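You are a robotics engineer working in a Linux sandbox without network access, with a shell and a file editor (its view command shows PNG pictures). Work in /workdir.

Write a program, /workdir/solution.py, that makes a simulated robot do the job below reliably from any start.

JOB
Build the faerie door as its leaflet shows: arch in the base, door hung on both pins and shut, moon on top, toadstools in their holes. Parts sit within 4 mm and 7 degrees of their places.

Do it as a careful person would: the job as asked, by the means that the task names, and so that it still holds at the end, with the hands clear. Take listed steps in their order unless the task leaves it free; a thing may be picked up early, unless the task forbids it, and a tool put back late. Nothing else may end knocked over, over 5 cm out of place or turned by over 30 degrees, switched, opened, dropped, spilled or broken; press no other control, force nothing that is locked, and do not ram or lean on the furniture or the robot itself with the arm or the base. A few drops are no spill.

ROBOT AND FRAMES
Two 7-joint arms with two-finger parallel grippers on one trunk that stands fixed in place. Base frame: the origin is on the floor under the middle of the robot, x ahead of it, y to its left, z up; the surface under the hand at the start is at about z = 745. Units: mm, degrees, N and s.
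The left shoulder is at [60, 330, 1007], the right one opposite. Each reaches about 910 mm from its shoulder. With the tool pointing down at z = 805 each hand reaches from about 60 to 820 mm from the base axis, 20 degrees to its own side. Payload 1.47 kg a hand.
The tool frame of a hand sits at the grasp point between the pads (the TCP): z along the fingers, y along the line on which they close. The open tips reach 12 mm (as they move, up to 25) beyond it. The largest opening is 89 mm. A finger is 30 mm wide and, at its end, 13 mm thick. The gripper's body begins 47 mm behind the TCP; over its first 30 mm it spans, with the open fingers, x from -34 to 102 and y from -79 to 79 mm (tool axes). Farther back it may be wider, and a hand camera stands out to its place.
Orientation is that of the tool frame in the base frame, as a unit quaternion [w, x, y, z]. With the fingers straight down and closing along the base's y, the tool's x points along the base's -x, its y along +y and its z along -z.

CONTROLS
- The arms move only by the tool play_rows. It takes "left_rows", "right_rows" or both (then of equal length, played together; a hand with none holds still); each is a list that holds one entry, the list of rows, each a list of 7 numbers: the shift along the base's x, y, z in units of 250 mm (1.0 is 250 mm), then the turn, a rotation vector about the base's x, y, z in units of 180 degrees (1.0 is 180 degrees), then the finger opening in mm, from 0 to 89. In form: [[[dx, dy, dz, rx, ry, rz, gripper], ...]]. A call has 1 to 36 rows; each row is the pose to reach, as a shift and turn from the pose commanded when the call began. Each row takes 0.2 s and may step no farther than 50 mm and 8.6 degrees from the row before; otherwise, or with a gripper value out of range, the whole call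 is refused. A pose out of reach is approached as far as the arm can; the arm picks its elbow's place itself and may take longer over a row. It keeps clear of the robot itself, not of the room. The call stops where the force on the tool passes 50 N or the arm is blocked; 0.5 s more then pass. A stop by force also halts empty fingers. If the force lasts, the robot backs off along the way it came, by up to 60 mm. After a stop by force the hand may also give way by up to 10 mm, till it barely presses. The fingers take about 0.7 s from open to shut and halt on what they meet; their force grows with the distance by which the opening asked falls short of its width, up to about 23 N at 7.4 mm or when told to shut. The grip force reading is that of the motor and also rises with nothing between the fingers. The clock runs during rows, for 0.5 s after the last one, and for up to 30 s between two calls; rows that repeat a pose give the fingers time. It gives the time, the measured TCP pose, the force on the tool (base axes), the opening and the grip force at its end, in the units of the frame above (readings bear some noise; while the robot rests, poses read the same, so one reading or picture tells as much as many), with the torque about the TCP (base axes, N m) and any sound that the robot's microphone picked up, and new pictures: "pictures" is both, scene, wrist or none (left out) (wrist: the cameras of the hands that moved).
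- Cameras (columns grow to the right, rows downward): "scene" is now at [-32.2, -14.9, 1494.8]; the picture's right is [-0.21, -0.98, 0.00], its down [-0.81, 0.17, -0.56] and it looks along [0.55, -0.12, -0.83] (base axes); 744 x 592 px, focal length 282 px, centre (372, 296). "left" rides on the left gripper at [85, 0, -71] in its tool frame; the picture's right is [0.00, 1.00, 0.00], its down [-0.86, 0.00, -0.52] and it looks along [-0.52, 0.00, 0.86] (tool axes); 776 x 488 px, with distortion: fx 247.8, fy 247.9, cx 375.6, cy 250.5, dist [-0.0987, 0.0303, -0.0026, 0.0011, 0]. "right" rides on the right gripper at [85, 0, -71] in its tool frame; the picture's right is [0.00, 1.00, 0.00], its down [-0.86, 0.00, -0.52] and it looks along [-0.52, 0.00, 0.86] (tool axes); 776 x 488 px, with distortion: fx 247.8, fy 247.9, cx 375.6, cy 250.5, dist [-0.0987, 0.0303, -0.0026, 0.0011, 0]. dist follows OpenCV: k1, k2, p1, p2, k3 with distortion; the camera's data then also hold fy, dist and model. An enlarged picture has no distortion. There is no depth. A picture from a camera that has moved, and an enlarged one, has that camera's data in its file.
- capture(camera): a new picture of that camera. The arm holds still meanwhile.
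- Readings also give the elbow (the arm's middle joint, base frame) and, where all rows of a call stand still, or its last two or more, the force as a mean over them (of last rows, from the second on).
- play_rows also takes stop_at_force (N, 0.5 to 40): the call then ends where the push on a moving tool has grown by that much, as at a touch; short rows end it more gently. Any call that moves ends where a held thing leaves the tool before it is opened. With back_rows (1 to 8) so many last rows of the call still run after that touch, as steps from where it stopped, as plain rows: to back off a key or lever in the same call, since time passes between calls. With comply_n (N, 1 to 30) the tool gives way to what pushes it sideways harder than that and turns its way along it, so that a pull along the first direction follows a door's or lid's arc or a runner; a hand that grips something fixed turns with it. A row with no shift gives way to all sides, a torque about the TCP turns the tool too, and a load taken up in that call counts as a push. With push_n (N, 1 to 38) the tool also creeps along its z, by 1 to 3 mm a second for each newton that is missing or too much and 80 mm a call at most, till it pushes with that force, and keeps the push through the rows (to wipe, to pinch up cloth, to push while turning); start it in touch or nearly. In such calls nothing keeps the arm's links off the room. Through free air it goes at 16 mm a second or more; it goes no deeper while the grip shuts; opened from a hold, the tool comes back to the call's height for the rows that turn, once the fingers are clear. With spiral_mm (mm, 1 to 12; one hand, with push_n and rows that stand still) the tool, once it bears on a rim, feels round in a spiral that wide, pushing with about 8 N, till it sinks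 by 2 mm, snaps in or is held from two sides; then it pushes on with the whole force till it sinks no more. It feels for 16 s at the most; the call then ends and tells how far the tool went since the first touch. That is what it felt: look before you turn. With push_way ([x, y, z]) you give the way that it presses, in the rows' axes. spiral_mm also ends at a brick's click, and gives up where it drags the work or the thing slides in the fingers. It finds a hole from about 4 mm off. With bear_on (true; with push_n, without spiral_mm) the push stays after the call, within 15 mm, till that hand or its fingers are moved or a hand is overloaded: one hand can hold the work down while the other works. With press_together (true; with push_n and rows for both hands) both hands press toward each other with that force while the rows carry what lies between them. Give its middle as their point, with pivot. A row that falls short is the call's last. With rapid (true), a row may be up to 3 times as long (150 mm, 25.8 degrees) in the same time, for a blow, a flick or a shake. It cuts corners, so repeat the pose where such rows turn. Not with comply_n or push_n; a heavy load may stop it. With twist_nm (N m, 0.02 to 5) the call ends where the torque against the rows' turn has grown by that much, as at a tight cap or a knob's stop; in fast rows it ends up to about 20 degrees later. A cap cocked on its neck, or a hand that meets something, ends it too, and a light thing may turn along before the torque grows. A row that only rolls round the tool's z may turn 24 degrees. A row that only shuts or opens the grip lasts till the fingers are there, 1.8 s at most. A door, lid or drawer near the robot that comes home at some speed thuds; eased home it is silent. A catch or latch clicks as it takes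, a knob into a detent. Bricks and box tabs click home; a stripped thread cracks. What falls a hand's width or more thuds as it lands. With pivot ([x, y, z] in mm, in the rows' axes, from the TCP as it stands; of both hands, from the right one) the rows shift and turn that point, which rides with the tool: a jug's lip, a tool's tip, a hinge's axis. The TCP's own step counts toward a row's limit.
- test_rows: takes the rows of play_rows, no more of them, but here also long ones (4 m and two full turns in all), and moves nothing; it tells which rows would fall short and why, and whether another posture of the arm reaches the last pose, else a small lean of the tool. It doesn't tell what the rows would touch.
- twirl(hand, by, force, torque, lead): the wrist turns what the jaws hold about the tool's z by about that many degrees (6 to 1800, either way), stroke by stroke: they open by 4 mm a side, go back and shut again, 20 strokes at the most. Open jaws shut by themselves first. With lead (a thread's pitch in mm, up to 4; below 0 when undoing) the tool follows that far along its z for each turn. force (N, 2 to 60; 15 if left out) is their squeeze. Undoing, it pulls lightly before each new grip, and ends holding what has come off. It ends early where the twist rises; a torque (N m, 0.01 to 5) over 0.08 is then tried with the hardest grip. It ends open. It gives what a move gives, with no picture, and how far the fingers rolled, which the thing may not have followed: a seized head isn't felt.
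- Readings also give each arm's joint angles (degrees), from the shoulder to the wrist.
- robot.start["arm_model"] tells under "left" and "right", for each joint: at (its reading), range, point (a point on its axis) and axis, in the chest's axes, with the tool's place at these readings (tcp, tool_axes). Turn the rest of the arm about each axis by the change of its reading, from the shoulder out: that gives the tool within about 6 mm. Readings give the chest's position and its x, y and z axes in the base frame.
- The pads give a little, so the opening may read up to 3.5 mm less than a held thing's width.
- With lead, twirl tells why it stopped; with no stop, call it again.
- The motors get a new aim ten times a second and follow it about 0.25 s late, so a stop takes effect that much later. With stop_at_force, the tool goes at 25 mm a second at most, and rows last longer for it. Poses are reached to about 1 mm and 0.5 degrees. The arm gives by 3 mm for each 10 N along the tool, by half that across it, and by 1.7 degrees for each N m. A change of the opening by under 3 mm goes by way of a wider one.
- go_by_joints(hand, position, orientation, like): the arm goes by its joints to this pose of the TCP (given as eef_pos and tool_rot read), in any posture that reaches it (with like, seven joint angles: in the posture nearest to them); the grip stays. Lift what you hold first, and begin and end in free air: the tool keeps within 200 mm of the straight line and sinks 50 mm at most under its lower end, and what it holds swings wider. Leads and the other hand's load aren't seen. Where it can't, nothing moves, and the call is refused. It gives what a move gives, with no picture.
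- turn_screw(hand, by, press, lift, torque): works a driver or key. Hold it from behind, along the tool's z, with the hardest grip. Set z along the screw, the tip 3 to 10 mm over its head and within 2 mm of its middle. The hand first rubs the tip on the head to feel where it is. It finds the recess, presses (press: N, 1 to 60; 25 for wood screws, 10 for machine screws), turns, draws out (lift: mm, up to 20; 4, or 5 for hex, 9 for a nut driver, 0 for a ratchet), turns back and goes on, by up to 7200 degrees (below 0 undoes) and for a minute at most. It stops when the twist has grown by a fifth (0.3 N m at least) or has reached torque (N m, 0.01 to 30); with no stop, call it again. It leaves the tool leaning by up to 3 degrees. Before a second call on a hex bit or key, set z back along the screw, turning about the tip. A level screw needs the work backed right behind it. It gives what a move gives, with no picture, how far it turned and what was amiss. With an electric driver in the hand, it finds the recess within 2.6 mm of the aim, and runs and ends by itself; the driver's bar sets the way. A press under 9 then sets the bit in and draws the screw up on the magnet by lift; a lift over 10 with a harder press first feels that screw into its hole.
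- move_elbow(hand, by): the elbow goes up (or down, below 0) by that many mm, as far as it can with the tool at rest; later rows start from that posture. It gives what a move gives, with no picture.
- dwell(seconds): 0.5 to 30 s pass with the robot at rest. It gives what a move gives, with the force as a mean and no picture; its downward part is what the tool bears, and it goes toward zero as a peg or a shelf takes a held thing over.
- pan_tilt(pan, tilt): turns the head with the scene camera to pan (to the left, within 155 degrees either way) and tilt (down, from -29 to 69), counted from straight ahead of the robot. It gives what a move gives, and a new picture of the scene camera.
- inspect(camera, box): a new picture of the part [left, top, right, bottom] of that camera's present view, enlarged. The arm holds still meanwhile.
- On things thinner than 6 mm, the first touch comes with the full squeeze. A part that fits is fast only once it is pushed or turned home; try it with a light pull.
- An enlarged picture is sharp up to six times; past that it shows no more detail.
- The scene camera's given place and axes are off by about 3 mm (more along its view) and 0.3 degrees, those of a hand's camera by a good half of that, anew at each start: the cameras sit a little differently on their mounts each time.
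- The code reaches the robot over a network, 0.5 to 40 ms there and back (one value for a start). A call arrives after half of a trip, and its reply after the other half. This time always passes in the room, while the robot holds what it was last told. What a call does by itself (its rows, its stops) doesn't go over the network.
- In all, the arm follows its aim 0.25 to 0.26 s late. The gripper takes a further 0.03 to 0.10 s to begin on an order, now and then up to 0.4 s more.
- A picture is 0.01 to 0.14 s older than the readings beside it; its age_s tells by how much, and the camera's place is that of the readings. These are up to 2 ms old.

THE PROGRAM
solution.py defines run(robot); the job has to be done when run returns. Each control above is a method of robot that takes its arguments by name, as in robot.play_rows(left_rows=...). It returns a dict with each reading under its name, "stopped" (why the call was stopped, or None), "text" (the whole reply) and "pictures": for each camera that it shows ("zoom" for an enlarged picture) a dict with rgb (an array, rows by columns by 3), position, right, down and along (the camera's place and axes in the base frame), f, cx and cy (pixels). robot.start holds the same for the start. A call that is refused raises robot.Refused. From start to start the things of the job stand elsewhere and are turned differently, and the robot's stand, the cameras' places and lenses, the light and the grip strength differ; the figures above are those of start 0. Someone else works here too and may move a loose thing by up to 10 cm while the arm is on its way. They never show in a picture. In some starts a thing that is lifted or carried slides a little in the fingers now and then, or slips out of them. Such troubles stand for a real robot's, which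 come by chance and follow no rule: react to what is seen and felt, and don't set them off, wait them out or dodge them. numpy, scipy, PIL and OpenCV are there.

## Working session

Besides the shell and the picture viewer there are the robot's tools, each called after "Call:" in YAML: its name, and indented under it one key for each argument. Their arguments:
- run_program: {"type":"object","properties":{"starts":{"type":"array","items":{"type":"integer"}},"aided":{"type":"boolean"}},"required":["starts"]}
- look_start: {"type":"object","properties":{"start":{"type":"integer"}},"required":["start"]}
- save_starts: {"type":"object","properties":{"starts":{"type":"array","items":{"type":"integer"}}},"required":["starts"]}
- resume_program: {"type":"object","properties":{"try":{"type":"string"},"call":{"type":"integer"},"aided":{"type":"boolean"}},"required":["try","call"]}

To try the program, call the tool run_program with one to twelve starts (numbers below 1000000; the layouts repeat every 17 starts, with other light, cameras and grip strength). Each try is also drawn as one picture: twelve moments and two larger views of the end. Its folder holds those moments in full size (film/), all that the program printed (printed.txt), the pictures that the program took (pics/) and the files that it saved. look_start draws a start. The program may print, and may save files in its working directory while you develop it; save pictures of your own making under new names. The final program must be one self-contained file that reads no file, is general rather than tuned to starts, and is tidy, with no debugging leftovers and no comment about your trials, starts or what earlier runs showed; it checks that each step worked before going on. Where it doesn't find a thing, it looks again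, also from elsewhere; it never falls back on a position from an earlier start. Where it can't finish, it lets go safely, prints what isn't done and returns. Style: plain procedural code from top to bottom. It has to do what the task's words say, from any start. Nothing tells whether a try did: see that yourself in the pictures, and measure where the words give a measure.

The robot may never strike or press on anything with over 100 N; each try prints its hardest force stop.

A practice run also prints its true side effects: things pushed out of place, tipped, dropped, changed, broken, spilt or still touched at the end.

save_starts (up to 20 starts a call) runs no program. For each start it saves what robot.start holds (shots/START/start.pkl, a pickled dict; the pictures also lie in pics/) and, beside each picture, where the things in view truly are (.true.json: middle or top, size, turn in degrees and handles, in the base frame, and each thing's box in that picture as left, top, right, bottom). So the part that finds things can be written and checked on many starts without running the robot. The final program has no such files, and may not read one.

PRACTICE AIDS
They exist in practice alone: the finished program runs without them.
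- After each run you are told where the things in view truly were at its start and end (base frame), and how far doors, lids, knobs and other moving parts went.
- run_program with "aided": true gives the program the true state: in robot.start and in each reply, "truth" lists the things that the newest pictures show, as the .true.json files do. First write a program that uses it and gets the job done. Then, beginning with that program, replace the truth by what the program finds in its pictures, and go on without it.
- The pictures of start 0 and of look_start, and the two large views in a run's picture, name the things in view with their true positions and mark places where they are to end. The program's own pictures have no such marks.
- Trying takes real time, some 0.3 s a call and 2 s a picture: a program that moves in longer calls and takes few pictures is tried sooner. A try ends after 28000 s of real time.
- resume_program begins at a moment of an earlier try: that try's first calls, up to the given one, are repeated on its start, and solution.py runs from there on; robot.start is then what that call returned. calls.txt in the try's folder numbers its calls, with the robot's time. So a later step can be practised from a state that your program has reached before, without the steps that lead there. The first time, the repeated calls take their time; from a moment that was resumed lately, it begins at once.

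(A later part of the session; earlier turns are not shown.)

Call:
run_program:
  starts: [235,237,238,239,240,241,242,243,244,245,246,247]

```text
start 235: the program ran to its end; ended at 541 s after 227 calls; force stops 0; side effects: none; picture: runs/063_start235/film.png
truly, at the start (base frame, mm): mossy base middle [544.0, -176.0, 768.0], turned -7.0 degrees; stone arch middle [480.0, 90.0, 835.0], turned -90.0 degrees; teal faerie door middle [372.0, 98.0, 810.0], turned -90.0 degrees; gold moon topper middle [251.0, -76.0, 763.0], turned 58.0 degrees; red toadstool middle [503.0, -50.0, 792.0], turned -34.0 degrees; purple toadstool middle [390.0, 16.0, 783.0], turned 121.0 degrees; faerie door project board middle [417.0, -40.0, 755.0], turned -90.0 degrees; purple t-shirt middle [431.0, -538.0, 783.0]; laundry tray middle [427.0, -530.0, 772.0], turned -90.0 degrees; folded green t-shirt middle [407.0, 405.0, 776.0], turned -89.0 degrees; door leaflet middle [732.0, 179.0, 878.0], turned -86.0 degrees; folded green t-shirt middle [417.0, 410.0, 755.0], turned -91.0 degrees
truly, at the end (base frame, mm): mossy base middle [544.0, -176.0, 768.0], turned -7.0 degrees; stone arch middle [547.0, -151.0, 848.0], turned -7.0 degrees; teal faerie door middle [538.0, -161.0, 842.0], turned -6.0 degrees; gold moon topper middle [548.0, -145.0, 938.0], turned -7.0 degrees; red toadstool middle [610.0, -211.0, 805.0], turned -36.0 degrees; purple toadstool middle [468.0, -195.0, 796.0], turned 129.0 degrees; folded green t-shirt middle [407.0, 405.0, 776.0], turned -89.0 degrees; folded green t-shirt middle [417.0, 410.0, 755.0], turned -91.0 degrees; purple t-shirt middle [431.0, -538.0, 783.0]
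The faerie door is built.
calls 227 pics 96 clock 540.8 real 564

start 237: the program ran to its end; ended at 564 s after 254 calls; force stops 0; side effects: none; picture: runs/063_start237/film.png
truly, at the start (base frame, mm): mossy base middle [511.0, -66.0, 768.0], turned -172.0 degrees; stone arch middle [478.0, 102.0, 835.0], turned -90.0 degrees; teal faerie door middle [370.0, 111.0, 810.0], turned -90.0 degrees; gold moon topper middle [345.0, -332.0, 763.0], turned -19.0 degrees; red toadstool middle [302.0, -32.0, 792.0], turned 170.0 degrees; purple toadstool middle [236.0, -282.0, 774.0], turned 96.0 degrees; faerie door project board middle [414.0, -27.0, 755.0], turned -90.0 degrees; folded green t-shirt middle [407.0, 405.0, 776.0], turned -89.0 degrees; door leaflet middle [745.0, 173.0, 878.0], turned -90.0 degrees; folded green t-shirt middle [417.0, 410.0, 755.0], turned -91.0 degrees; purple t-shirt middle [431.0, -538.0, 783.0]; laundry tray middle [427.0, -530.0, 772.0], turned -90.0 degrees
truly, at the end (base frame, mm): mossy base middle [511.0, -66.0, 768.0], turned -172.0 degrees; stone arch middle [514.0, -90.0, 848.0], turned -172.0 degrees; teal faerie door middle [520.0, -79.0, 842.0], turned -171.0 degrees; gold moon topper middle [514.0, -96.0, 938.0], turned 9.0 degrees; red toadstool middle [439.0, -49.0, 805.0], turned 167.0 degrees; purple toadstool middle [580.0, -27.0, 796.0], turned 97.0 degrees; folded green t-shirt middle [407.0, 405.0, 776.0], turned -89.0 degrees; folded green t-shirt middle [417.0, 410.0, 755.0], turned -91.0 degrees; purple t-shirt middle [431.0, -538.0, 783.0]
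The faerie door is built.
calls 254 pics 110 clock 563.6 real 534

start 238: the program ran to its end; ended at 645 s after 260 calls; force stops 0; side effects: none; picture: runs/063_start238/film.png
truly, at the start (base frame, mm): mossy base middle [449.0, -344.0, 768.0], turned -12.0 degrees; stone arch middle [502.0, -11.0, 835.0], turned -98.0 degrees; teal faerie door middle [396.0, 12.0, 810.0], turned -98.0 degrees; gold moon topper middle [492.0, -106.0, 772.0], turned -176.0 degrees; red toadstool middle [359.0, -208.0, 792.0], turned 141.0 degrees; purple toadstool middle [344.0, -21.0, 783.0], turned -62.0 degrees; faerie door project board middle [421.0, -131.0, 755.0], turned -98.0 degrees; purple t-shirt middle [431.0, -588.0, 783.0]; laundry tray middle [427.0, -580.0, 772.0], turned -90.0 degrees; door leaflet middle [715.0, 87.0, 878.0], turned -90.0 degrees
truly, at the end (base frame, mm): mossy base middle [449.0, -344.0, 768.0], turned -12.0 degrees; stone arch middle [454.0, -320.0, 848.0], turned -12.0 degrees; teal faerie door middle [444.0, -328.0, 842.0], turned -12.0 degrees; gold moon topper middle [456.0, -314.0, 938.0], turned 168.0 degrees; red toadstool middle [510.0, -385.0, 805.0], turned 140.0 degrees; purple toadstool middle [371.0, -357.0, 796.0], turned -65.0 degrees; folded green t-shirt middle [407.0, 355.0, 776.0], turned -89.0 degrees; folded green t-shirt middle [417.0, 360.0, 755.0], turned -91.0 degrees; half moon middle [372.0, 553.0, 751.0], turned -65.0 degrees
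The faerie door is built.
calls 260 pics 110 clock 644.9 real 662

start 239: the program ran to its end; ended at 520 s after 230 calls; force stops 0; side effects: none; picture: runs/063_start239/film.png
truly, at the start (base frame, mm): mossy base middle [437.0, -92.0, 768.0], turned -81.0 degrees; stone arch middle [490.0, 109.0, 835.0], turned -90.0 degrees; teal faerie door middle [382.0, 118.0, 810.0], turned -90.0 degrees; gold moon topper middle [247.0, -91.0, 763.0], turned 95.0 degrees; red toadstool middle [327.0, 129.0, 792.0], turned -171.0 degrees; purple toadstool middle [434.0, -266.0, 774.0], turned -134.0 degrees; faerie door project board middle [426.0, -20.0, 755.0], turned -90.0 degrees; door leaflet middle [727.0, 261.0, 878.0], turned -85.0 degrees; folded green t-shirt middle [407.0, 455.0, 776.0], turned -89.0 degrees; folded green t-shirt middle [417.0, 459.0, 755.0], turned -91.0 degrees; purple t-shirt middle [431.0, -488.0, 783.0]; laundry tray middle [427.0, -480.0, 772.0], turned -90.0 degrees
truly, at the end (base frame, mm): mossy base middle [437.0, -92.0, 768.0], turned -81.0 degrees; stone arch middle [461.0, -89.0, 848.0], turned -81.0 degrees; teal faerie door middle [450.0, -83.0, 842.0], turned -80.0 degrees; gold moon topper middle [468.0, -88.0, 938.0], turned 99.0 degrees; red toadstool middle [422.0, -164.0, 805.0], turned -175.0 degrees; purple toadstool middle [398.0, -24.0, 796.0], turned -135.0 degrees; folded green t-shirt middle [407.0, 455.0, 776.0], turned -89.0 degrees; folded green t-shirt middle [417.0, 459.0, 755.0], turned -91.0 degrees; purple t-shirt middle [431.0, -488.0, 783.0]; laundry tray middle [427.0, -480.0, 772.0], turned -90.0 degrees
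The faerie door is built.
calls 230 pics 99 clock 519.4 real 508

start 240: the program ran to its end; ended at 519 s after 242 calls; force stops 0; side effects: none; picture: runs/063_start240/film.png
truly, at the start (base frame, mm): mossy base middle [494.0, -282.0, 768.0], turned -96.0 degrees; stone arch middle [539.0, -56.0, 835.0], turned -96.0 degrees; teal faerie door middle [432.0, -36.0, 810.0], turned -96.0 degrees; gold moon topper middle [594.0, -32.0, 772.0], turned 75.0 degrees; red toadstool middle [315.0, -289.0, 792.0], turned 171.0 degrees; purple toadstool middle [614.0, -152.0, 774.0], turned -153.0 degrees; half moon middle [422.0, 503.0, 751.0], turned -65.0 degrees; folded green t-shirt middle [457.0, 305.0, 776.0], turned -89.0 degrees; sign letter i middle [512.0, 530.0, 751.0], turned -55.0 degrees; folded green t-shirt middle [467.0, 309.0, 755.0], turned -91.0 degrees; sign letter a middle [337.0, 497.0, 751.0], turned -70.0 degrees; sign letter e middle [422.0, 570.0, 751.0], turned -102.0 degrees; gibbous moon middle [342.0, 570.0, 751.0], turned -50.0 degrees; gold scroll middle [514.0, 624.0, 752.0], turned -98.0 degrees; crescent moon middle [417.0, 640.0, 751.0], turned -120.0 degrees; sign letter s middle [337.0, 644.0, 751.0], turned -110.0 degrees
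truly, at the end (base frame, mm): mossy base middle [494.0, -282.0, 768.0], turned -96.0 degrees; stone arch middle [518.0, -286.0, 848.0], turned -96.0 degrees; teal faerie door middle [508.0, -277.0, 842.0], turned -96.0 degrees; gold moon topper middle [525.0, -287.0, 938.0], turned 83.0 degrees; red toadstool middle [459.0, -347.0, 805.0], turned 101.0 degrees; purple toadstool middle [474.0, -205.0, 796.0], turned -153.0 degrees; folded green t-shirt middle [457.0, 305.0, 776.0], turned -89.0 degrees; folded green t-shirt middle [467.0, 309.0, 755.0], turned -91.0 degrees; half moon middle [422.0, 503.0, 751.0], turned -65.0 degrees; sign letter a middle [337.0, 497.0, 751.0], turned -70.0 degrees
The faerie door is built.
calls 242 pics 104 clock 518.9 real 520

start 241: the program ran to its end; ended at 511 s after 246 calls; force stops 0; side effects: none; picture: runs/063_start241/film.png
truly, at the start (base frame, mm): mossy base middle [504.0, -144.0, 768.0], turned 127.0 degrees; stone arch middle [486.0, 98.0, 835.0], turned -90.0 degrees; teal faerie door middle [378.0, 105.0, 810.0], turned -90.0 degrees; gold moon topper middle [235.0, -71.0, 763.0], turned 49.0 degrees; red toadstool middle [326.0, -48.0, 792.0], turned 18.0 degrees; purple toadstool middle [311.0, 36.0, 783.0], turned 171.0 degrees; faerie door project board middle [424.0, -32.0, 755.0], turned -90.0 degrees; purple t-shirt middle [431.0, -538.0, 783.0]; laundry tray middle [427.0, -530.0, 772.0], turned -90.0 degrees; door leaflet middle [737.0, 160.0, 878.0], turned -90.0 degrees
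truly, at the end (base frame, mm): mossy base middle [504.0, -144.0, 768.0], turned 127.0 degrees; stone arch middle [484.0, -159.0, 848.0], turned 127.0 degrees; teal faerie door middle [497.0, -159.0, 842.0], turned 127.0 degrees; gold moon topper middle [479.0, -162.0, 938.0], turned 127.0 degrees; red toadstool middle [485.0, -73.0, 805.0], turned 20.0 degrees; purple toadstool middle [571.0, -186.0, 796.0], turned 172.0 degrees; folded green t-shirt middle [407.0, 405.0, 776.0], turned -89.0 degrees; folded green t-shirt middle [417.0, 410.0, 755.0], turned -91.0 degrees; purple t-shirt middle [431.0, -538.0, 783.0]
The faerie door is built.
calls 246 pics 111 clock 510.7 real 577

start 242: the program ran to its end; ended at 2242 s after 950 calls; force stops 0; side effects: toadstool purple on the floor; picture: runs/063_start242/film.png
truly, at the start (base frame, mm): mossy base middle [560.0, -50.0, 768.0], turned -9.0 degrees; stone arch middle [531.0, 184.0, 835.0], turned -90.0 degrees; teal faerie door middle [423.0, 192.0, 810.0], turned -90.0 degrees; gold moon topper middle [463.0, 115.0, 772.0], turned -39.0 degrees; red toadstool middle [462.0, -212.0, 783.0], turned -55.0 degrees; purple toadstool middle [292.0, -29.0, 774.0], turned -140.0 degrees; faerie door project board middle [468.0, 54.0, 755.0], turned -90.0 degrees; door leaflet middle [762.0, 295.0, 878.0], turned -92.0 degrees; folded green t-shirt middle [457.0, 505.0, 776.0], turned -89.0 degrees; purple t-shirt middle [481.0, -438.0, 783.0]; folded green t-shirt middle [467.0, 509.0, 755.0], turned -91.0 degrees
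truly, at the end (base frame, mm): mossy base middle [560.0, -50.0, 768.0], turned -9.0 degrees; stone arch middle [564.0, -25.0, 848.0], turned -9.0 degrees; teal faerie door middle [555.0, -34.0, 842.0], turned -8.0 degrees; gold moon topper middle [565.0, -19.0, 938.0], turned 171.0 degrees; red toadstool middle [623.0, -86.0, 805.0], turned -56.0 degrees; purple toadstool middle [164.0, -66.0, 58.0], turned -105.0 degrees; folded green t-shirt middle [457.0, 505.0, 776.0], turned -89.0 degrees; purple t-shirt middle [481.0, -438.0, 783.0]; folded green t-shirt middle [467.0, 509.0, 755.0], turned -91.0 degrees; laundry tray middle [477.0, -430.0, 772.0], turned -90.0 degrees
arch: the arch left the fingers
arch: the fingers did not close on the door
door: the moon left the fingers
door: the fingers did not close on the door
door: the fingers did not close on the door
door: the fingers did not close on the door
door: the fingers did not close on the door
door: the fingers did not close on the door
door: the fingers did not close on the door
door: the fingers did not close on the door
door: the door left the fingers
door: the door left the fingers
The purple is not to be found.
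Not done: purple
calls 950 pics 332 clock 2242.3 real 1887

start 243: the program ran to its end; ended at 563 s after 246 calls; force stops 0; side effects: none; picture: runs/063_start243/film.png
truly, at the start (base frame, mm): mossy base middle [509.0, -199.0, 768.0], turned -44.0 degrees; stone arch middle [489.0, 83.0, 835.0], turned -90.0 degrees; teal faerie door middle [380.0, 91.0, 810.0], turned -90.0 degrees; gold moon topper middle [338.0, -303.0, 752.0], turned -138.0 degrees; red toadstool middle [261.0, 58.0, 783.0], turned -77.0 degrees; purple toadstool middle [442.0, -33.0, 783.0], turned -170.0 degrees; door leaflet middle [693.0, 227.0, 878.0], turned -88.0 degrees; faerie door project board middle [424.0, -47.0, 755.0], turned -90.0 degrees; folded green t-shirt middle [407.0, 405.0, 776.0], turned -89.0 degrees; folded green t-shirt middle [417.0, 410.0, 755.0], turned -91.0 degrees; purple t-shirt middle [431.0, -538.0, 783.0]; laundry tray middle [427.0, -530.0, 772.0], turned -90.0 degrees
truly, at the end (base frame, mm): mossy base middle [509.0, -199.0, 768.0], turned -44.0 degrees; stone arch middle [526.0, -181.0, 848.0], turned -44.0 degrees; teal faerie door middle [514.0, -183.0, 842.0], turned -44.0 degrees; gold moon topper middle [531.0, -177.0, 938.0], turned -44.0 degrees; red toadstool middle [539.0, -267.0, 805.0], turned -78.0 degrees; purple toadstool middle [436.0, -169.0, 796.0], turned -168.0 degrees; folded green t-shirt middle [407.0, 405.0, 776.0], turned -89.0 degrees; folded green t-shirt middle [417.0, 410.0, 755.0], turned -91.0 degrees; purple t-shirt middle [431.0, -538.0, 783.0]
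The faerie door is built.
calls 246 pics 98 clock 562.8 real 572

start 244: the program ran to its end; ended at 702 s after 303 calls; force stops 0; side effects: none; picture: runs/063_start244/film.png
truly, at the start (base frame, mm): mossy base middle [626.0, -206.0, 768.0], turned -68.0 degrees; stone arch middle [580.0, 40.0, 835.0], turned -90.0 degrees; teal faerie door middle [472.0, 48.0, 810.0], turned -90.0 degrees; gold moon topper middle [341.0, -272.0, 760.0], turned -156.0 degrees; red toadstool middle [379.0, -313.0, 766.0], turned -175.0 degrees; purple toadstool middle [338.0, -204.0, 774.0], turned 13.0 degrees; faerie door project board middle [517.0, -90.0, 755.0], turned -90.0 degrees; purple t-shirt middle [531.0, -588.0, 783.0]; laundry tray middle [527.0, -580.0, 772.0], turned -90.0 degrees
truly, at the end (base frame, mm): mossy base middle [626.0, -206.0, 768.0], turned -68.0 degrees; stone arch middle [649.0, -196.0, 848.0], turned -68.0 degrees; teal faerie door middle [636.0, -193.0, 842.0], turned -67.0 degrees; gold moon topper middle [655.0, -194.0, 938.0], turned -68.0 degrees; red toadstool middle [626.0, -279.0, 805.0], turned 168.0 degrees; purple toadstool middle [571.0, -148.0, 796.0], turned 14.0 degrees; folded green t-shirt middle [507.0, 356.0, 776.0], turned -89.0 degrees; folded green t-shirt middle [517.0, 360.0, 755.0], turned -91.0 degrees; sign letter a middle [387.0, 547.0, 751.0], turned -70.0 degrees
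The faerie door is built.
calls 303 pics 121 clock 701.6 real 676

start 245: the program ran to its end; ended at 536 s after 242 calls; force stops 0; side effects: none; picture: runs/063_start245/film.png
truly, at the start (base frame, mm): mossy base middle [614.0, -78.0, 768.0], turned 91.0 degrees; stone arch middle [581.0, 140.0, 835.0], turned -90.0 degrees; teal faerie door middle [472.0, 148.0, 810.0], turned -90.0 degrees; gold moon topper middle [346.0, 111.0, 763.0], turned -75.0 degrees; red toadstool middle [479.0, 57.0, 792.0], turned 70.0 degrees; purple toadstool middle [378.0, -123.0, 783.0], turned -103.0 degrees; faerie door project board middle [517.0, 10.0, 755.0], turned -90.0 degrees; folded green t-shirt middle [507.0, 455.0, 776.0], turned -89.0 degrees; folded green t-shirt middle [517.0, 459.0, 755.0], turned -91.0 degrees; door leaflet middle [822.0, 99.0, 878.0], turned -91.0 degrees
truly, at the end (base frame, mm): mossy base middle [614.0, -78.0, 768.0], turned 91.0 degrees; stone arch middle [590.0, -78.0, 848.0], turned 91.0 degrees; teal faerie door middle [600.0, -86.0, 842.0], turned 92.0 degrees; gold moon topper middle [584.0, -79.0, 938.0], turned -89.0 degrees; red toadstool middle [639.0, -10.0, 805.0], turned 69.0 degrees; purple toadstool middle [645.0, -152.0, 796.0], turned -107.0 degrees; folded green t-shirt middle [507.0, 455.0, 776.0], turned -89.0 degrees; folded green t-shirt middle [517.0, 459.0, 755.0], turned -91.0 degrees; purple t-shirt middle [531.0, -488.0, 783.0]
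The faerie door is built.
calls 242 pics 96 clock 535.5 real 515

start 246: the program ran to its end; ended at 688 s after 293 calls; force stops 0; side effects: none; picture: runs/063_start246/film.png
truly, at the start (base frame, mm): mossy base middle [490.0, -262.0, 768.0], turned -97.0 degrees; stone arch middle [521.0, 8.0, 835.0], turned -90.0 degrees; teal faerie door middle [413.0, 15.0, 810.0], turned -90.0 degrees; gold moon topper middle [633.0, -166.0, 763.0], turned 58.0 degrees; red toadstool middle [638.0, -81.0, 783.0], turned 9.0 degrees; purple toadstool middle [372.0, -399.0, 774.0], turned -138.0 degrees; folded green t-shirt middle [457.0, 305.0, 776.0], turned -89.0 degrees; faerie door project board middle [459.0, -123.0, 755.0], turned -90.0 degrees; folded green t-shirt middle [467.0, 309.0, 755.0], turned -91.0 degrees; purple t-shirt middle [481.0, -638.0, 783.0]; door leaflet middle [786.0, 110.0, 878.0], turned -91.0 degrees; laundry tray middle [477.0, -630.0, 772.0], turned -90.0 degrees
truly, at the end (base frame, mm): mossy base middle [490.0, -262.0, 768.0], turned -97.0 degrees; stone arch middle [515.0, -265.0, 848.0], turned -98.0 degrees; teal faerie door middle [505.0, -256.0, 842.0], turned -97.0 degrees; gold moon topper middle [521.0, -265.0, 938.0], turned 82.0 degrees; red toadstool middle [454.0, -326.0, 805.0], turned 10.0 degrees; purple toadstool middle [471.0, -185.0, 796.0], turned -118.0 degrees; folded green t-shirt middle [457.0, 305.0, 776.0], turned -89.0 degrees; folded green t-shirt middle [467.0, 309.0, 755.0], turned -91.0 degrees; half moon middle [422.0, 503.0, 751.0], turned -65.0 degrees; sign letter a middle [337.0, 497.0, 751.0], turned -70.0 degrees
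purple: the purple is not where it was
The faerie door is built.
calls 293 pics 115 clock 688.3 real 674

start 247: the program ran to its end; ended at 562 s after 236 calls; force stops 0; side effects: none; picture: runs/063_start247/film.png
truly, at the start (base frame, mm): mossy base middle [633.0, -77.0, 768.0], turned -22.0 degrees; stone arch middle [582.0, 199.0, 835.0], turned -90.0 degrees; teal faerie door middle [473.0, 207.0, 810.0], turned -90.0 degrees; gold moon topper middle [343.0, 49.0, 763.0], turned 48.0 degrees; red toadstool middle [444.0, 106.0, 792.0], turned 72.0 degrees; purple toadstool middle [353.0, -148.0, 774.0], turned -32.0 degrees; faerie door project board middle [519.0, 69.0, 755.0], turned -90.0 degrees; folded green t-shirt middle [507.0, 506.0, 776.0], turned -89.0 degrees; door leaflet middle [807.0, 267.0, 878.0], turned -96.0 degrees
truly, at the end (base frame, mm): mossy base middle [633.0, -77.0, 768.0], turned -22.0 degrees; stone arch middle [642.0, -53.0, 848.0], turned -22.0 degrees; teal faerie door middle [631.0, -60.0, 842.0], turned -21.0 degrees; gold moon topper middle [645.0, -48.0, 938.0], turned -23.0 degrees; red toadstool middle [687.0, -126.0, 805.0], turned 68.0 degrees; purple toadstool middle [554.0, -76.0, 796.0], turned -35.0 degrees; folded green t-shirt middle [507.0, 506.0, 776.0], turned -89.0 degrees; purple t-shirt middle [531.0, -438.0, 783.0]; folded green t-shirt middle [517.0, 510.0, 755.0], turned -91.0 degrees
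The faerie door is built.
calls 236 pics 96 clock 561.7 real 573
```

```bash
cd /workdir; grep -v ' play \|measure \|route\|plan_move\|search_flat\|align\|line_up\|let_go\|locate\|door_angle' runs/063_start242/log.txt | awk '$1>=40' | cut -c1-215 | awk '!/ hold /' | head -150
```

```text
 42  106s   search red -> [<461.2,-209.6,743.2 yaw-72.7 z(0.017,-0.034,1.00)>,0.51] (5.2s)
 42  108s   search purple -> [<291.9,-29.2,743.8 yaw-89.2 z(-0.001,0.002,1.00)>,0.60] (1.6s)
 42  113s   search moon -> [<462.8,115.0,753.7 yaw141.2 z(-0.003,-0.000,1.00)>,0.54] (5.6s)
 42  114s  fit_part arch 
 47  127s   next_move arch -> [arch,left,grasp(0, 0, 0)c5<0.0,0.0,141.7 yaw180.0 z(0.000,0.000,-1.00)>,goal(base<0.0,32.0,13.7 yaw0.0 z(0.000,0.000,1.00)>)] (2.2s)
 47  127s   take left arch grasp(0, 0, 0)c5<0.0,0.0,141.7 yaw180.0 z(0.000,0.000,-1.00)> 
 54  140s   put left goal(base<0.0,32.0,13.7 yaw0.0 z(0.000,0.000,1.00)>) 
 58  152s    !! put the arch left the fingers
 58  152s   recover 
 59  154s    survey 
 70  186s     search arch -> [<549.6,102.8,782.1 yaw135.9 z(0.679,0.712,-0.18)>,0.49] (6.5s)
 75  201s   next_move arch -> [arch,left,grasp(2, -100, 0)c22<-45.0,15.4,59.3 yaw-90.0 z(0.000,-0.985,0.17)>,goal(board<40.4,-30.2,27.5 yaw-30.0 z(-0.499,-0.864,0.07)>)] (2.9s)
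 75  201s   take left arch grasp(2, -100, 0)c22<-45.0,15.4,59.3 yaw-90.0 z(0.000,-0.985,0.17)> 
 85  214s   put left goal(board<40.4,-30.2,27.5 yaw-30.0 z(-0.499,-0.864,0.07)>) 
109  263s    lower left goal(board<40.4,-30.2,27.5 yaw-30.0 z(-0.499,-0.864,0.07)>) False 
110  264s    lower -> True
120  295s   next_move arch -> [door,left,grasp(1, -50, 0)c25<0.0,11.7,50.3 yaw90.0 z(0.000,-0.766,-0.64)>,goal(board<-181.9,-74.4,22.0 yaw60.0 z(0.866,-0.500,0.00)>)] (21.3s)
120  295s   take left door grasp(1, -50, 0)c25<0.0,11.7,50.3 yaw90.0 z(0.000,-0.766,-0.64)> 
128  308s    !! take the fingers did not close on the door
128  308s   recover 
137  343s   next_move arch -> [door,left,grasp(1, -50, 0)c25<0.0,11.7,50.3 yaw90.0 z(0.000,-0.766,-0.64)>,goal(board<-181.9,-74.4,22.0 yaw60.0 z(0.866,-0.500,0.00)>)] (23.9s)
137  343s   take left door grasp(1, -50, 0)c25<0.0,11.7,50.3 yaw90.0 z(0.000,-0.766,-0.64)> 
144  357s   put left goal(board<-181.9,-74.4,22.0 yaw60.0 z(0.866,-0.500,0.00)>) 
155  384s    lower left goal(board<-181.9,-74.4,22.0 yaw60.0 z(0.866,-0.500,0.00)>) False 
156  385s    lower -> True
162  401s   next_move arch -> [arch,right,grasp(2, -60, 180)c21<-45.0,13.6,69.8 yaw-90.0 z(0.000,-0.866,-0.50)>,goal(board<-130.0,70.0,9.0 yaw180.0 z(0.000,0.000,1.00)>)] (3.5s)
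162  401s   take right arch grasp(2, -60, 180)c21<-45.0,13.6,69.8 yaw-90.0 z(0.000,-0.866,-0.50)> 
176  419s   put right goal(board<-130.0,70.0,9.0 yaw180.0 z(0.000,0.000,1.00)>) 
187  451s    lower right goal(board<-130.0,70.0,9.0 yaw180.0 z(0.000,0.000,1.00)>) False 
193  460s    lower -> True
202  478s   next_move arch -> [arch,left,grasp(0, -10, 0)c6<-5.0,0.0,138.8 yaw180.0 z(0.174,0.000,-0.98)>,goal(base<0.0,32.0,13.7 yaw0.0 z(0.000,0.000,1.00)>)] (1.8s)
202  478s   take left arch grasp(0, -10, 0)c6<-5.0,0.0,138.8 yaw180.0 z(0.174,0.000,-0.98)> 
210  494s   put left goal(base<0.0,32.0,13.7 yaw0.0 z(0.000,0.000,1.00)>) 
221  518s    lower left goal(base<0.0,32.0,13.7 yaw0.0 z(0.000,0.000,1.00)>) False 
225  525s    lower -> True
231  537s  fit_part -> True
231  537s  fit_part door 
239  558s   next_move door -> [moon,left,grasp(0, 10, 180)c15<8.9,0.0,28.5 yaw0.0 z(-0.174,0.000,-0.98)>,goal(board<0.0,-60.1,17.2 yaw90.0 z(-0.000,-0.914,0.41)>)] (12.3s)
239  558s   take left moon grasp(0, 10, 180)c15<8.9,0.0,28.5 yaw0.0 z(-0.174,0.000,-0.98)> 
247  572s   put left goal(board<0.0,-60.1,17.2 yaw90.0 z(-0.000,-0.914,0.41)>) 
257  591s    lower left goal(board<0.0,-60.1,17.2 yaw90.0 z(-0.000,-0.914,0.41)>) False 
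258  593s    lower -> True
268  616s   next_move door -> [moon,left,grasp(0, 50, 0)c17<11.6,0.0,28.5 yaw180.0 z(-0.766,0.000,-0.64)>,goal(board<0.1,-100.1,9.0 yaw120.0 z(0.000,0.000,1.00)>)] (10.8s)
268  616s   take left moon grasp(0, 50, 0)c17<11.6,0.0,28.5 yaw180.0 z(-0.766,0.000,-0.64)> 
276  626s   put left goal(board<0.1,-100.1,9.0 yaw120.0 z(0.000,0.000,1.00)>) 
282  637s    lower left goal(board<0.1,-100.1,9.0 yaw120.0 z(0.000,0.000,1.00)>) False 
283  638s    lower -> True
294  661s   next_move door -> [moon,left,grasp(0, -10, 0)c13<-8.9,0.0,28.5 yaw180.0 z(0.174,0.000,-0.98)>,goal(board<-0.0,-60.0,17.2 yaw-90.0 z(-0.000,-0.914,0.41)>)] (10.5s)
294  661s   take left moon grasp(0, -10, 0)c13<-8.9,0.0,28.5 yaw180.0 z(0.174,0.000,-0.98)> 
301  672s   put left goal(board<-0.0,-60.0,17.2 yaw-90.0 z(-0.000,-0.914,0.41)>) 
317  705s    lower left goal(board<-0.0,-60.0,17.2 yaw-90.0 z(-0.000,-0.914,0.41)>) False 
318  706s    lower -> True
329  728s   next_move door -> [moon,right,grasp(0, -10, 0)c13<-8.9,0.0,28.5 yaw180.0 z(0.174,0.000,-0.98)>,goal(board<-0.0,-99.8,9.0 yaw-90.0 z(0.000,0.000,1.00)>)] (9.1s)
329  728s   take right moon grasp(0, -10, 0)c13<-8.9,0.0,28.5 yaw180.0 z(0.174,0.000,-0.98)> 
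341  746s   put right goal(board<-0.0,-99.8,9.0 yaw-90.0 z(0.000,0.000,1.00)>) 
353  762s    lower right goal(board<-0.0,-99.8,9.0 yaw-90.0 z(0.000,0.000,1.00)>) False 
354  763s    lower -> True
367  783s   next_move door -> [moon,left,grasp(0, 50, 180)c17<11.6,0.0,28.5 yaw0.0 z(-0.766,0.000,-0.64)>,goal(board<0.0,-85.1,17.2 yaw90.0 z(-0.000,-0.914,0.41)>)] (9.1s)
367  783s   take left moon grasp(0, 50, 180)c17<11.6,0.0,28.5 yaw0.0 z(-0.766,0.000,-0.64)> 
375  795s   put left goal(board<0.0,-85.1,17.2 yaw90.0 z(-0.000,-0.914,0.41)>) 
380  806s     HEARD heard: thud, thud
383  812s    lower left goal(board<0.0,-85.1,17.2 yaw90.0 z(-0.000,-0.914,0.41)>) False 
384  814s    lower -> True
394  834s   next_move door -> [moon,left,grasp(0, 40, 180)c20<12.0,0.0,29.1 yaw0.0 z(-0.643,0.000,-0.77)>,goal(board<0.1,-100.1,9.0 yaw120.0 z(0.000,0.000,1.00)>)] (10.5s)
394  834s   take left moon grasp(0, 40, 180)c20<12.0,0.0,29.1 yaw0.0 z(-0.643,0.000,-0.77)> 
401  844s   put left goal(board<0.1,-100.1,9.0 yaw120.0 z(0.000,0.000,1.00)>) 
414  865s    lower left goal(board<0.1,-100.1,9.0 yaw120.0 z(0.000,0.000,1.00)>) False 
415  867s    lower -> True
425  886s   next_move door -> [moon,left,grasp(0, 0, 0)c11<-9.0,0.0,27.7 yaw180.0 z(0.000,0.000,-1.00)>,goal(board<-0.0,-35.0,17.2 yaw-90.0 z(-0.000,-0.914,0.41)>)] (11.0s)
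425  886s   take left moon grasp(0, 0, 0)c11<-9.0,0.0,27.7 yaw180.0 z(0.000,0.000,-1.00)> 
431  897s   put left goal(board<-0.0,-35.0,17.2 yaw-90.0 z(-0.000,-0.914,0.41)>) 
435  904s    !! put the moon left the fingers
435  904s   recover 
440  915s   next_move door -> None (1.4s)
440  915s   shove door 0 
454  944s    search door -> [<404.7,151.6,770.9 yaw-51.9 z(-0.775,-0.618,-0.13)>,0.62] (0.6s)
454  945s   next_move door -> [door,right,grasp(1, -90, 0)c18<0.0,11.0,47.0 yaw90.0 z(0.000,-1.000,-0.00)>,goal(board<-34.8,-47.4,22.0 yaw0.0 z(0.000,-1.000,0.00)>)] (0.7s)
454  945s   take right door grasp(1, -90, 0)c18<0.0,11.0,47.0 yaw90.0 z(0.000,-1.000,-0.00)> 
464  956s   put right goal(board<-34.8,-47.4,22.0 yaw0.0 z(0.000,-1.000,0.00)>) 
474  967s    lower right goal(board<-34.8,-47.4,22.0 yaw0.0 z(0.000,-1.000,0.00)>) False 
475  969s    lower -> True
481  979s    search door -> [<421.9,96.5,764.9 yaw-87.0 z(-0.999,-0.052,0.00)>,0.66] (0.5s)
481  980s   next_move door -> [door,right,grasp(1, -50, 0)c28<0.0,13.2,51.6 yaw90.0 z(0.000,-0.766,-0.64)>,goal(board<-130.0,-40.0,9.0 yaw180.0 z(0.000,0.000,1.00)>)] (1.0s)
481  980s   take right door grasp(1, -50, 0)c28<0.0,13.2,51.6 yaw90.0 z(0.000,-0.766,-0.64)> 
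490  992s    !! take the fingers did not close on the door
490  992s   recover 
495 1004s   next_move door -> [door,right,grasp(1, -50, 180)c25<0.0,11.7,50.3 yaw-90.0 z(0.000,-0.766,-0.64)>,goal(board<-130.0,-40.0,9.0 yaw180.0 z(0.000,0.000,1.00)>)] (0.9s)
495 1004s   take right door grasp(1, -50, 180)c25<0.0,11.7,50.3 yaw-90.0 z(0.000,-0.766,-0.64)> 
502 1012s    !! take the fingers did not close on the door
502 1012s   recover 
507 1023s   next_move door -> [door,right,grasp(1, -40, 0)c30<0.0,14.0,49.7 yaw90.0 z(0.000,-0.643,-0.77)>,goal(board<-130.0,-40.0,9.0 yaw180.0 z(0.000,0.000,1.00)>)] (1.5s)
507 1023s   take right door grasp(1, -40, 0)c30<0.0,14.0,49.7 yaw90.0 z(0.000,-0.643,-0.77)> 
517 1036s    !! take the fingers did not close on the door
517 1036s   recover 
522 1048s   next_move door -> [door,left,grasp(1, -50, 0)c28<0.0,13.2,51.6 yaw90.0 z(0.000,-0.766,-0.64)>,goal(board<-130.0,-40.0,9.0 yaw0.0 z(0.000,0.000,1.00)>)] (1.1s)
522 1048s   take left door grasp(1, -50, 0)c28<0.0,13.2,51.6 yaw90.0 z(0.000,-0.766,-0.64)> 
532 1062s    !! take the fingers did not close on the door
532 1062s   recover 
538 1075s   next_move door -> [door,left,grasp(1, -40, 0)c30<0.0,14.0,49.7 yaw90.0 z(0.000,-0.643,-0.77)>,goal(board<-130.0,-40.0,9.0 yaw0.0 z(0.000,0.000,1.00)>)] (1.9s)
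538 1075s   take left door grasp(1, -40, 0)c30<0.0,14.0,49.7 yaw90.0 z(0.000,-0.643,-0.77)> 
547 1087s    !! take the fingers did not close on the door
547 1087s   recover 
552 1101s   next_move door -> [door,right,grasp(1, -50, 180)c28<0.0,13.2,51.6 yaw-90.0 z(0.000,-0.766,-0.64)>,goal(board<-130.0,-40.0,9.0 yaw180.0 z(0.000,0.000,1.00)>)] (1.6s)
552 1101s   take right door grasp(1, -50, 180)c28<0.0,13.2,51.6 yaw-90.0 z(0.000,-0.766,-0.64)> 
564 1116s    !! take the fingers did not close on the door
564 1116s   recover 
569 1126s   next_move door -> [door,right,grasp(1, -50, 0)c25<0.0,11.7,50.3 yaw90.0 z(0.000,-0.766,-0.64)>,goal(board<-130.0,-40.0,9.0 yaw180.0 z(0.000,0.000,1.00)>)] (1.0s)
569 1126s   take right door grasp(1, -50, 0)c25<0.0,11.7,50.3 yaw90.0 z(0.000,-0.766,-0.64)> 
579 1138s    !! take the fingers did not close on the door
579 1138s   recover 
584 1152s   next_move door -> [door,right,grasp(1, -40, 0)c30<0.0,14.0,49.7 yaw90.0 z(0.000,-0.643,-0.77)>,goal(board<-130.0,-40.0,9.0 yaw180.0 z(0.000,0.000,1.00)>)] (2.3s)
584 1152s   take right door grasp(1, -40, 0)c30<0.0,14.0,49.7 yaw90.0 z(0.000,-0.643,-0.77)> 
596 1170s    !! take the door left the fingers
596 1170s   recover 
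597 1173s    survey 
608 1195s     search door -> [<424.6,98.0,767.5 yaw-86.7 z(-0.997,-0.059,-0.04)>,0.50] (1.4s)
608 1198s     search purple -> [<460.7,-342.3,832.9 yaw103.4 z(0.311,-0.269,-0.91)>,0.20] (2.7s)
608 1199s     search moon -> [<394.2,43.3,761.1 yaw-99.9 z(-0.175,-0.900,0.40)>,0.56] (1.5s)
617 1219s   next_move door -> [moon,left,grasp(0, -40, 0)c21<-12.0,0.0,29.1 yaw180.0 z(0.643,0.000,-0.77)>,goal(board<-170.2,-99.9,9.0 yaw-30.0 z(0.000,0.000,1.00)>)] (9.6s)
617 1219s   take left moon grasp(0, -40, 0)c21<-12.0,0.0,29.1 yaw180.0 z(0.643,0.000,-0.77)> 
624 1231s   put left goal(board<-170.2,-99.9,9.0 yaw-30.0 z(0.000,0.000,1.00)>) 
637 1252s    lower left goal(board<-170.2,-99.9,9.0 yaw-30.0 z(0.000,0.000,1.00)>) False 
638 1253s    lower -> True
644 1264s   next_move door -> [door,left,grasp(1, -50, 0)c28<0.0,13.2,51.6 yaw90.0 z(0.000,-0.766,-0.64)>,goal(board<-130.0,-40.0,9.0 yaw0.0 z(0.000,0.000,1.00)>)] (1.3s)
644 1264s   take left door grasp(1, -50, 0)c28<0.0,13.2,51.6 yaw90.0 z(0.000,-0.766,-0.64)> 
654 1279s   put left goal(board<-130.0,-40.0,9.0 yaw0.0 z(0.000,0.000,1.00)>) 
658 1284s    HEARD heard: thud
658 1284s    !! put the door left the fingers
658 1284s   recover 
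659 1287s    survey 
670 1307s     search door -> [<436.5,97.4,765.2 yaw-87.0 z(-0.999,-0.052,-0.01)>,0.53] (0.8s)
670 1309s     search purple -> [<440.7,-326.7,793.4 yaw-138.9 z(0.050,-0.757,-0.65)>,0.12] (2.2s)
675 1321s   next_move door -> [door,left,grasp(1, -40, 0)c30<0.0,14.0,49.7 yaw90.0 z(0.000,-0.643,-0.77)>,goal(board<-130.0,-40.0,9.0 yaw0.0 z(0.000,0.000,1.00)>)] (2.1s)
675 1321s   take left door grasp(1, -40, 0)c30<0.0,14.0,49.7 yaw90.0 z(0.000,-0.643,-0.77)> 
685 1336s   put left goal(board<-130.0,-40.0,9.0 yaw0.0 z(0.000,0.000,1.00)>) 
698 1359s    lower left goal(board<-130.0,-40.0,9.0 yaw0.0 z(0.000,0.000,1.00)>) False 
702 1364s    lower -> True
708 1375s   next_move door -> [door,left,grasp(0, 0, 0)c4<0.0,0.0,104.4 yaw180.0 z(0.000,0.000,-1.00)>,goal(arch<-27.0,-59.3,18.0 yaw-70.0 z(0.000,0.000,1.00)>)] (0.5s)
708 1375s   take left door grasp(0, 0, 0)c4<0.0,0.0,104.4 yaw180.0 z(0.000,0.000,-1.00)> 
714 1384s   put left goal(arch<-27.0,-59.3,18.0 yaw-70.0 z(0.000,0.000,1.00)>) 
732 1417s    lower left goal(arch<-27.0,-59.3,18.0 yaw-70.0 z(0.000,0.000,1.00)>) False 
738 1426s    lower -> True
744 1438s   shut_door 
753 1458s  fit_part -> True
753 1458s  fit_part moon 
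757 1466s   next_move moon -> [moon,left,grasp(2, 0, 0)c6<0.0,0.0,35.6 yaw90.0 z(0.000,0.000,-1.00)>,goal(arch<0.0,0.0,153.0 yaw180.0 z(0.000,0.000,1.00)>)] (0.6s)
757 1466s   take left moon grasp(2, 0, 0)c6<0.0,0.0,35.6 yaw90.0 z(0.000,0.000,-1.00)> 
765 1476s   put left goal(arch<0.0,0.0,153.0 yaw180.0 z(0.000,0.000,1.00)>) 
777 1499s    lower left goal(arch<0.0,0.0,153.0 yaw180.0 z(0.000,0.000,1.00)>) False 
781 1506s    lower -> True
```

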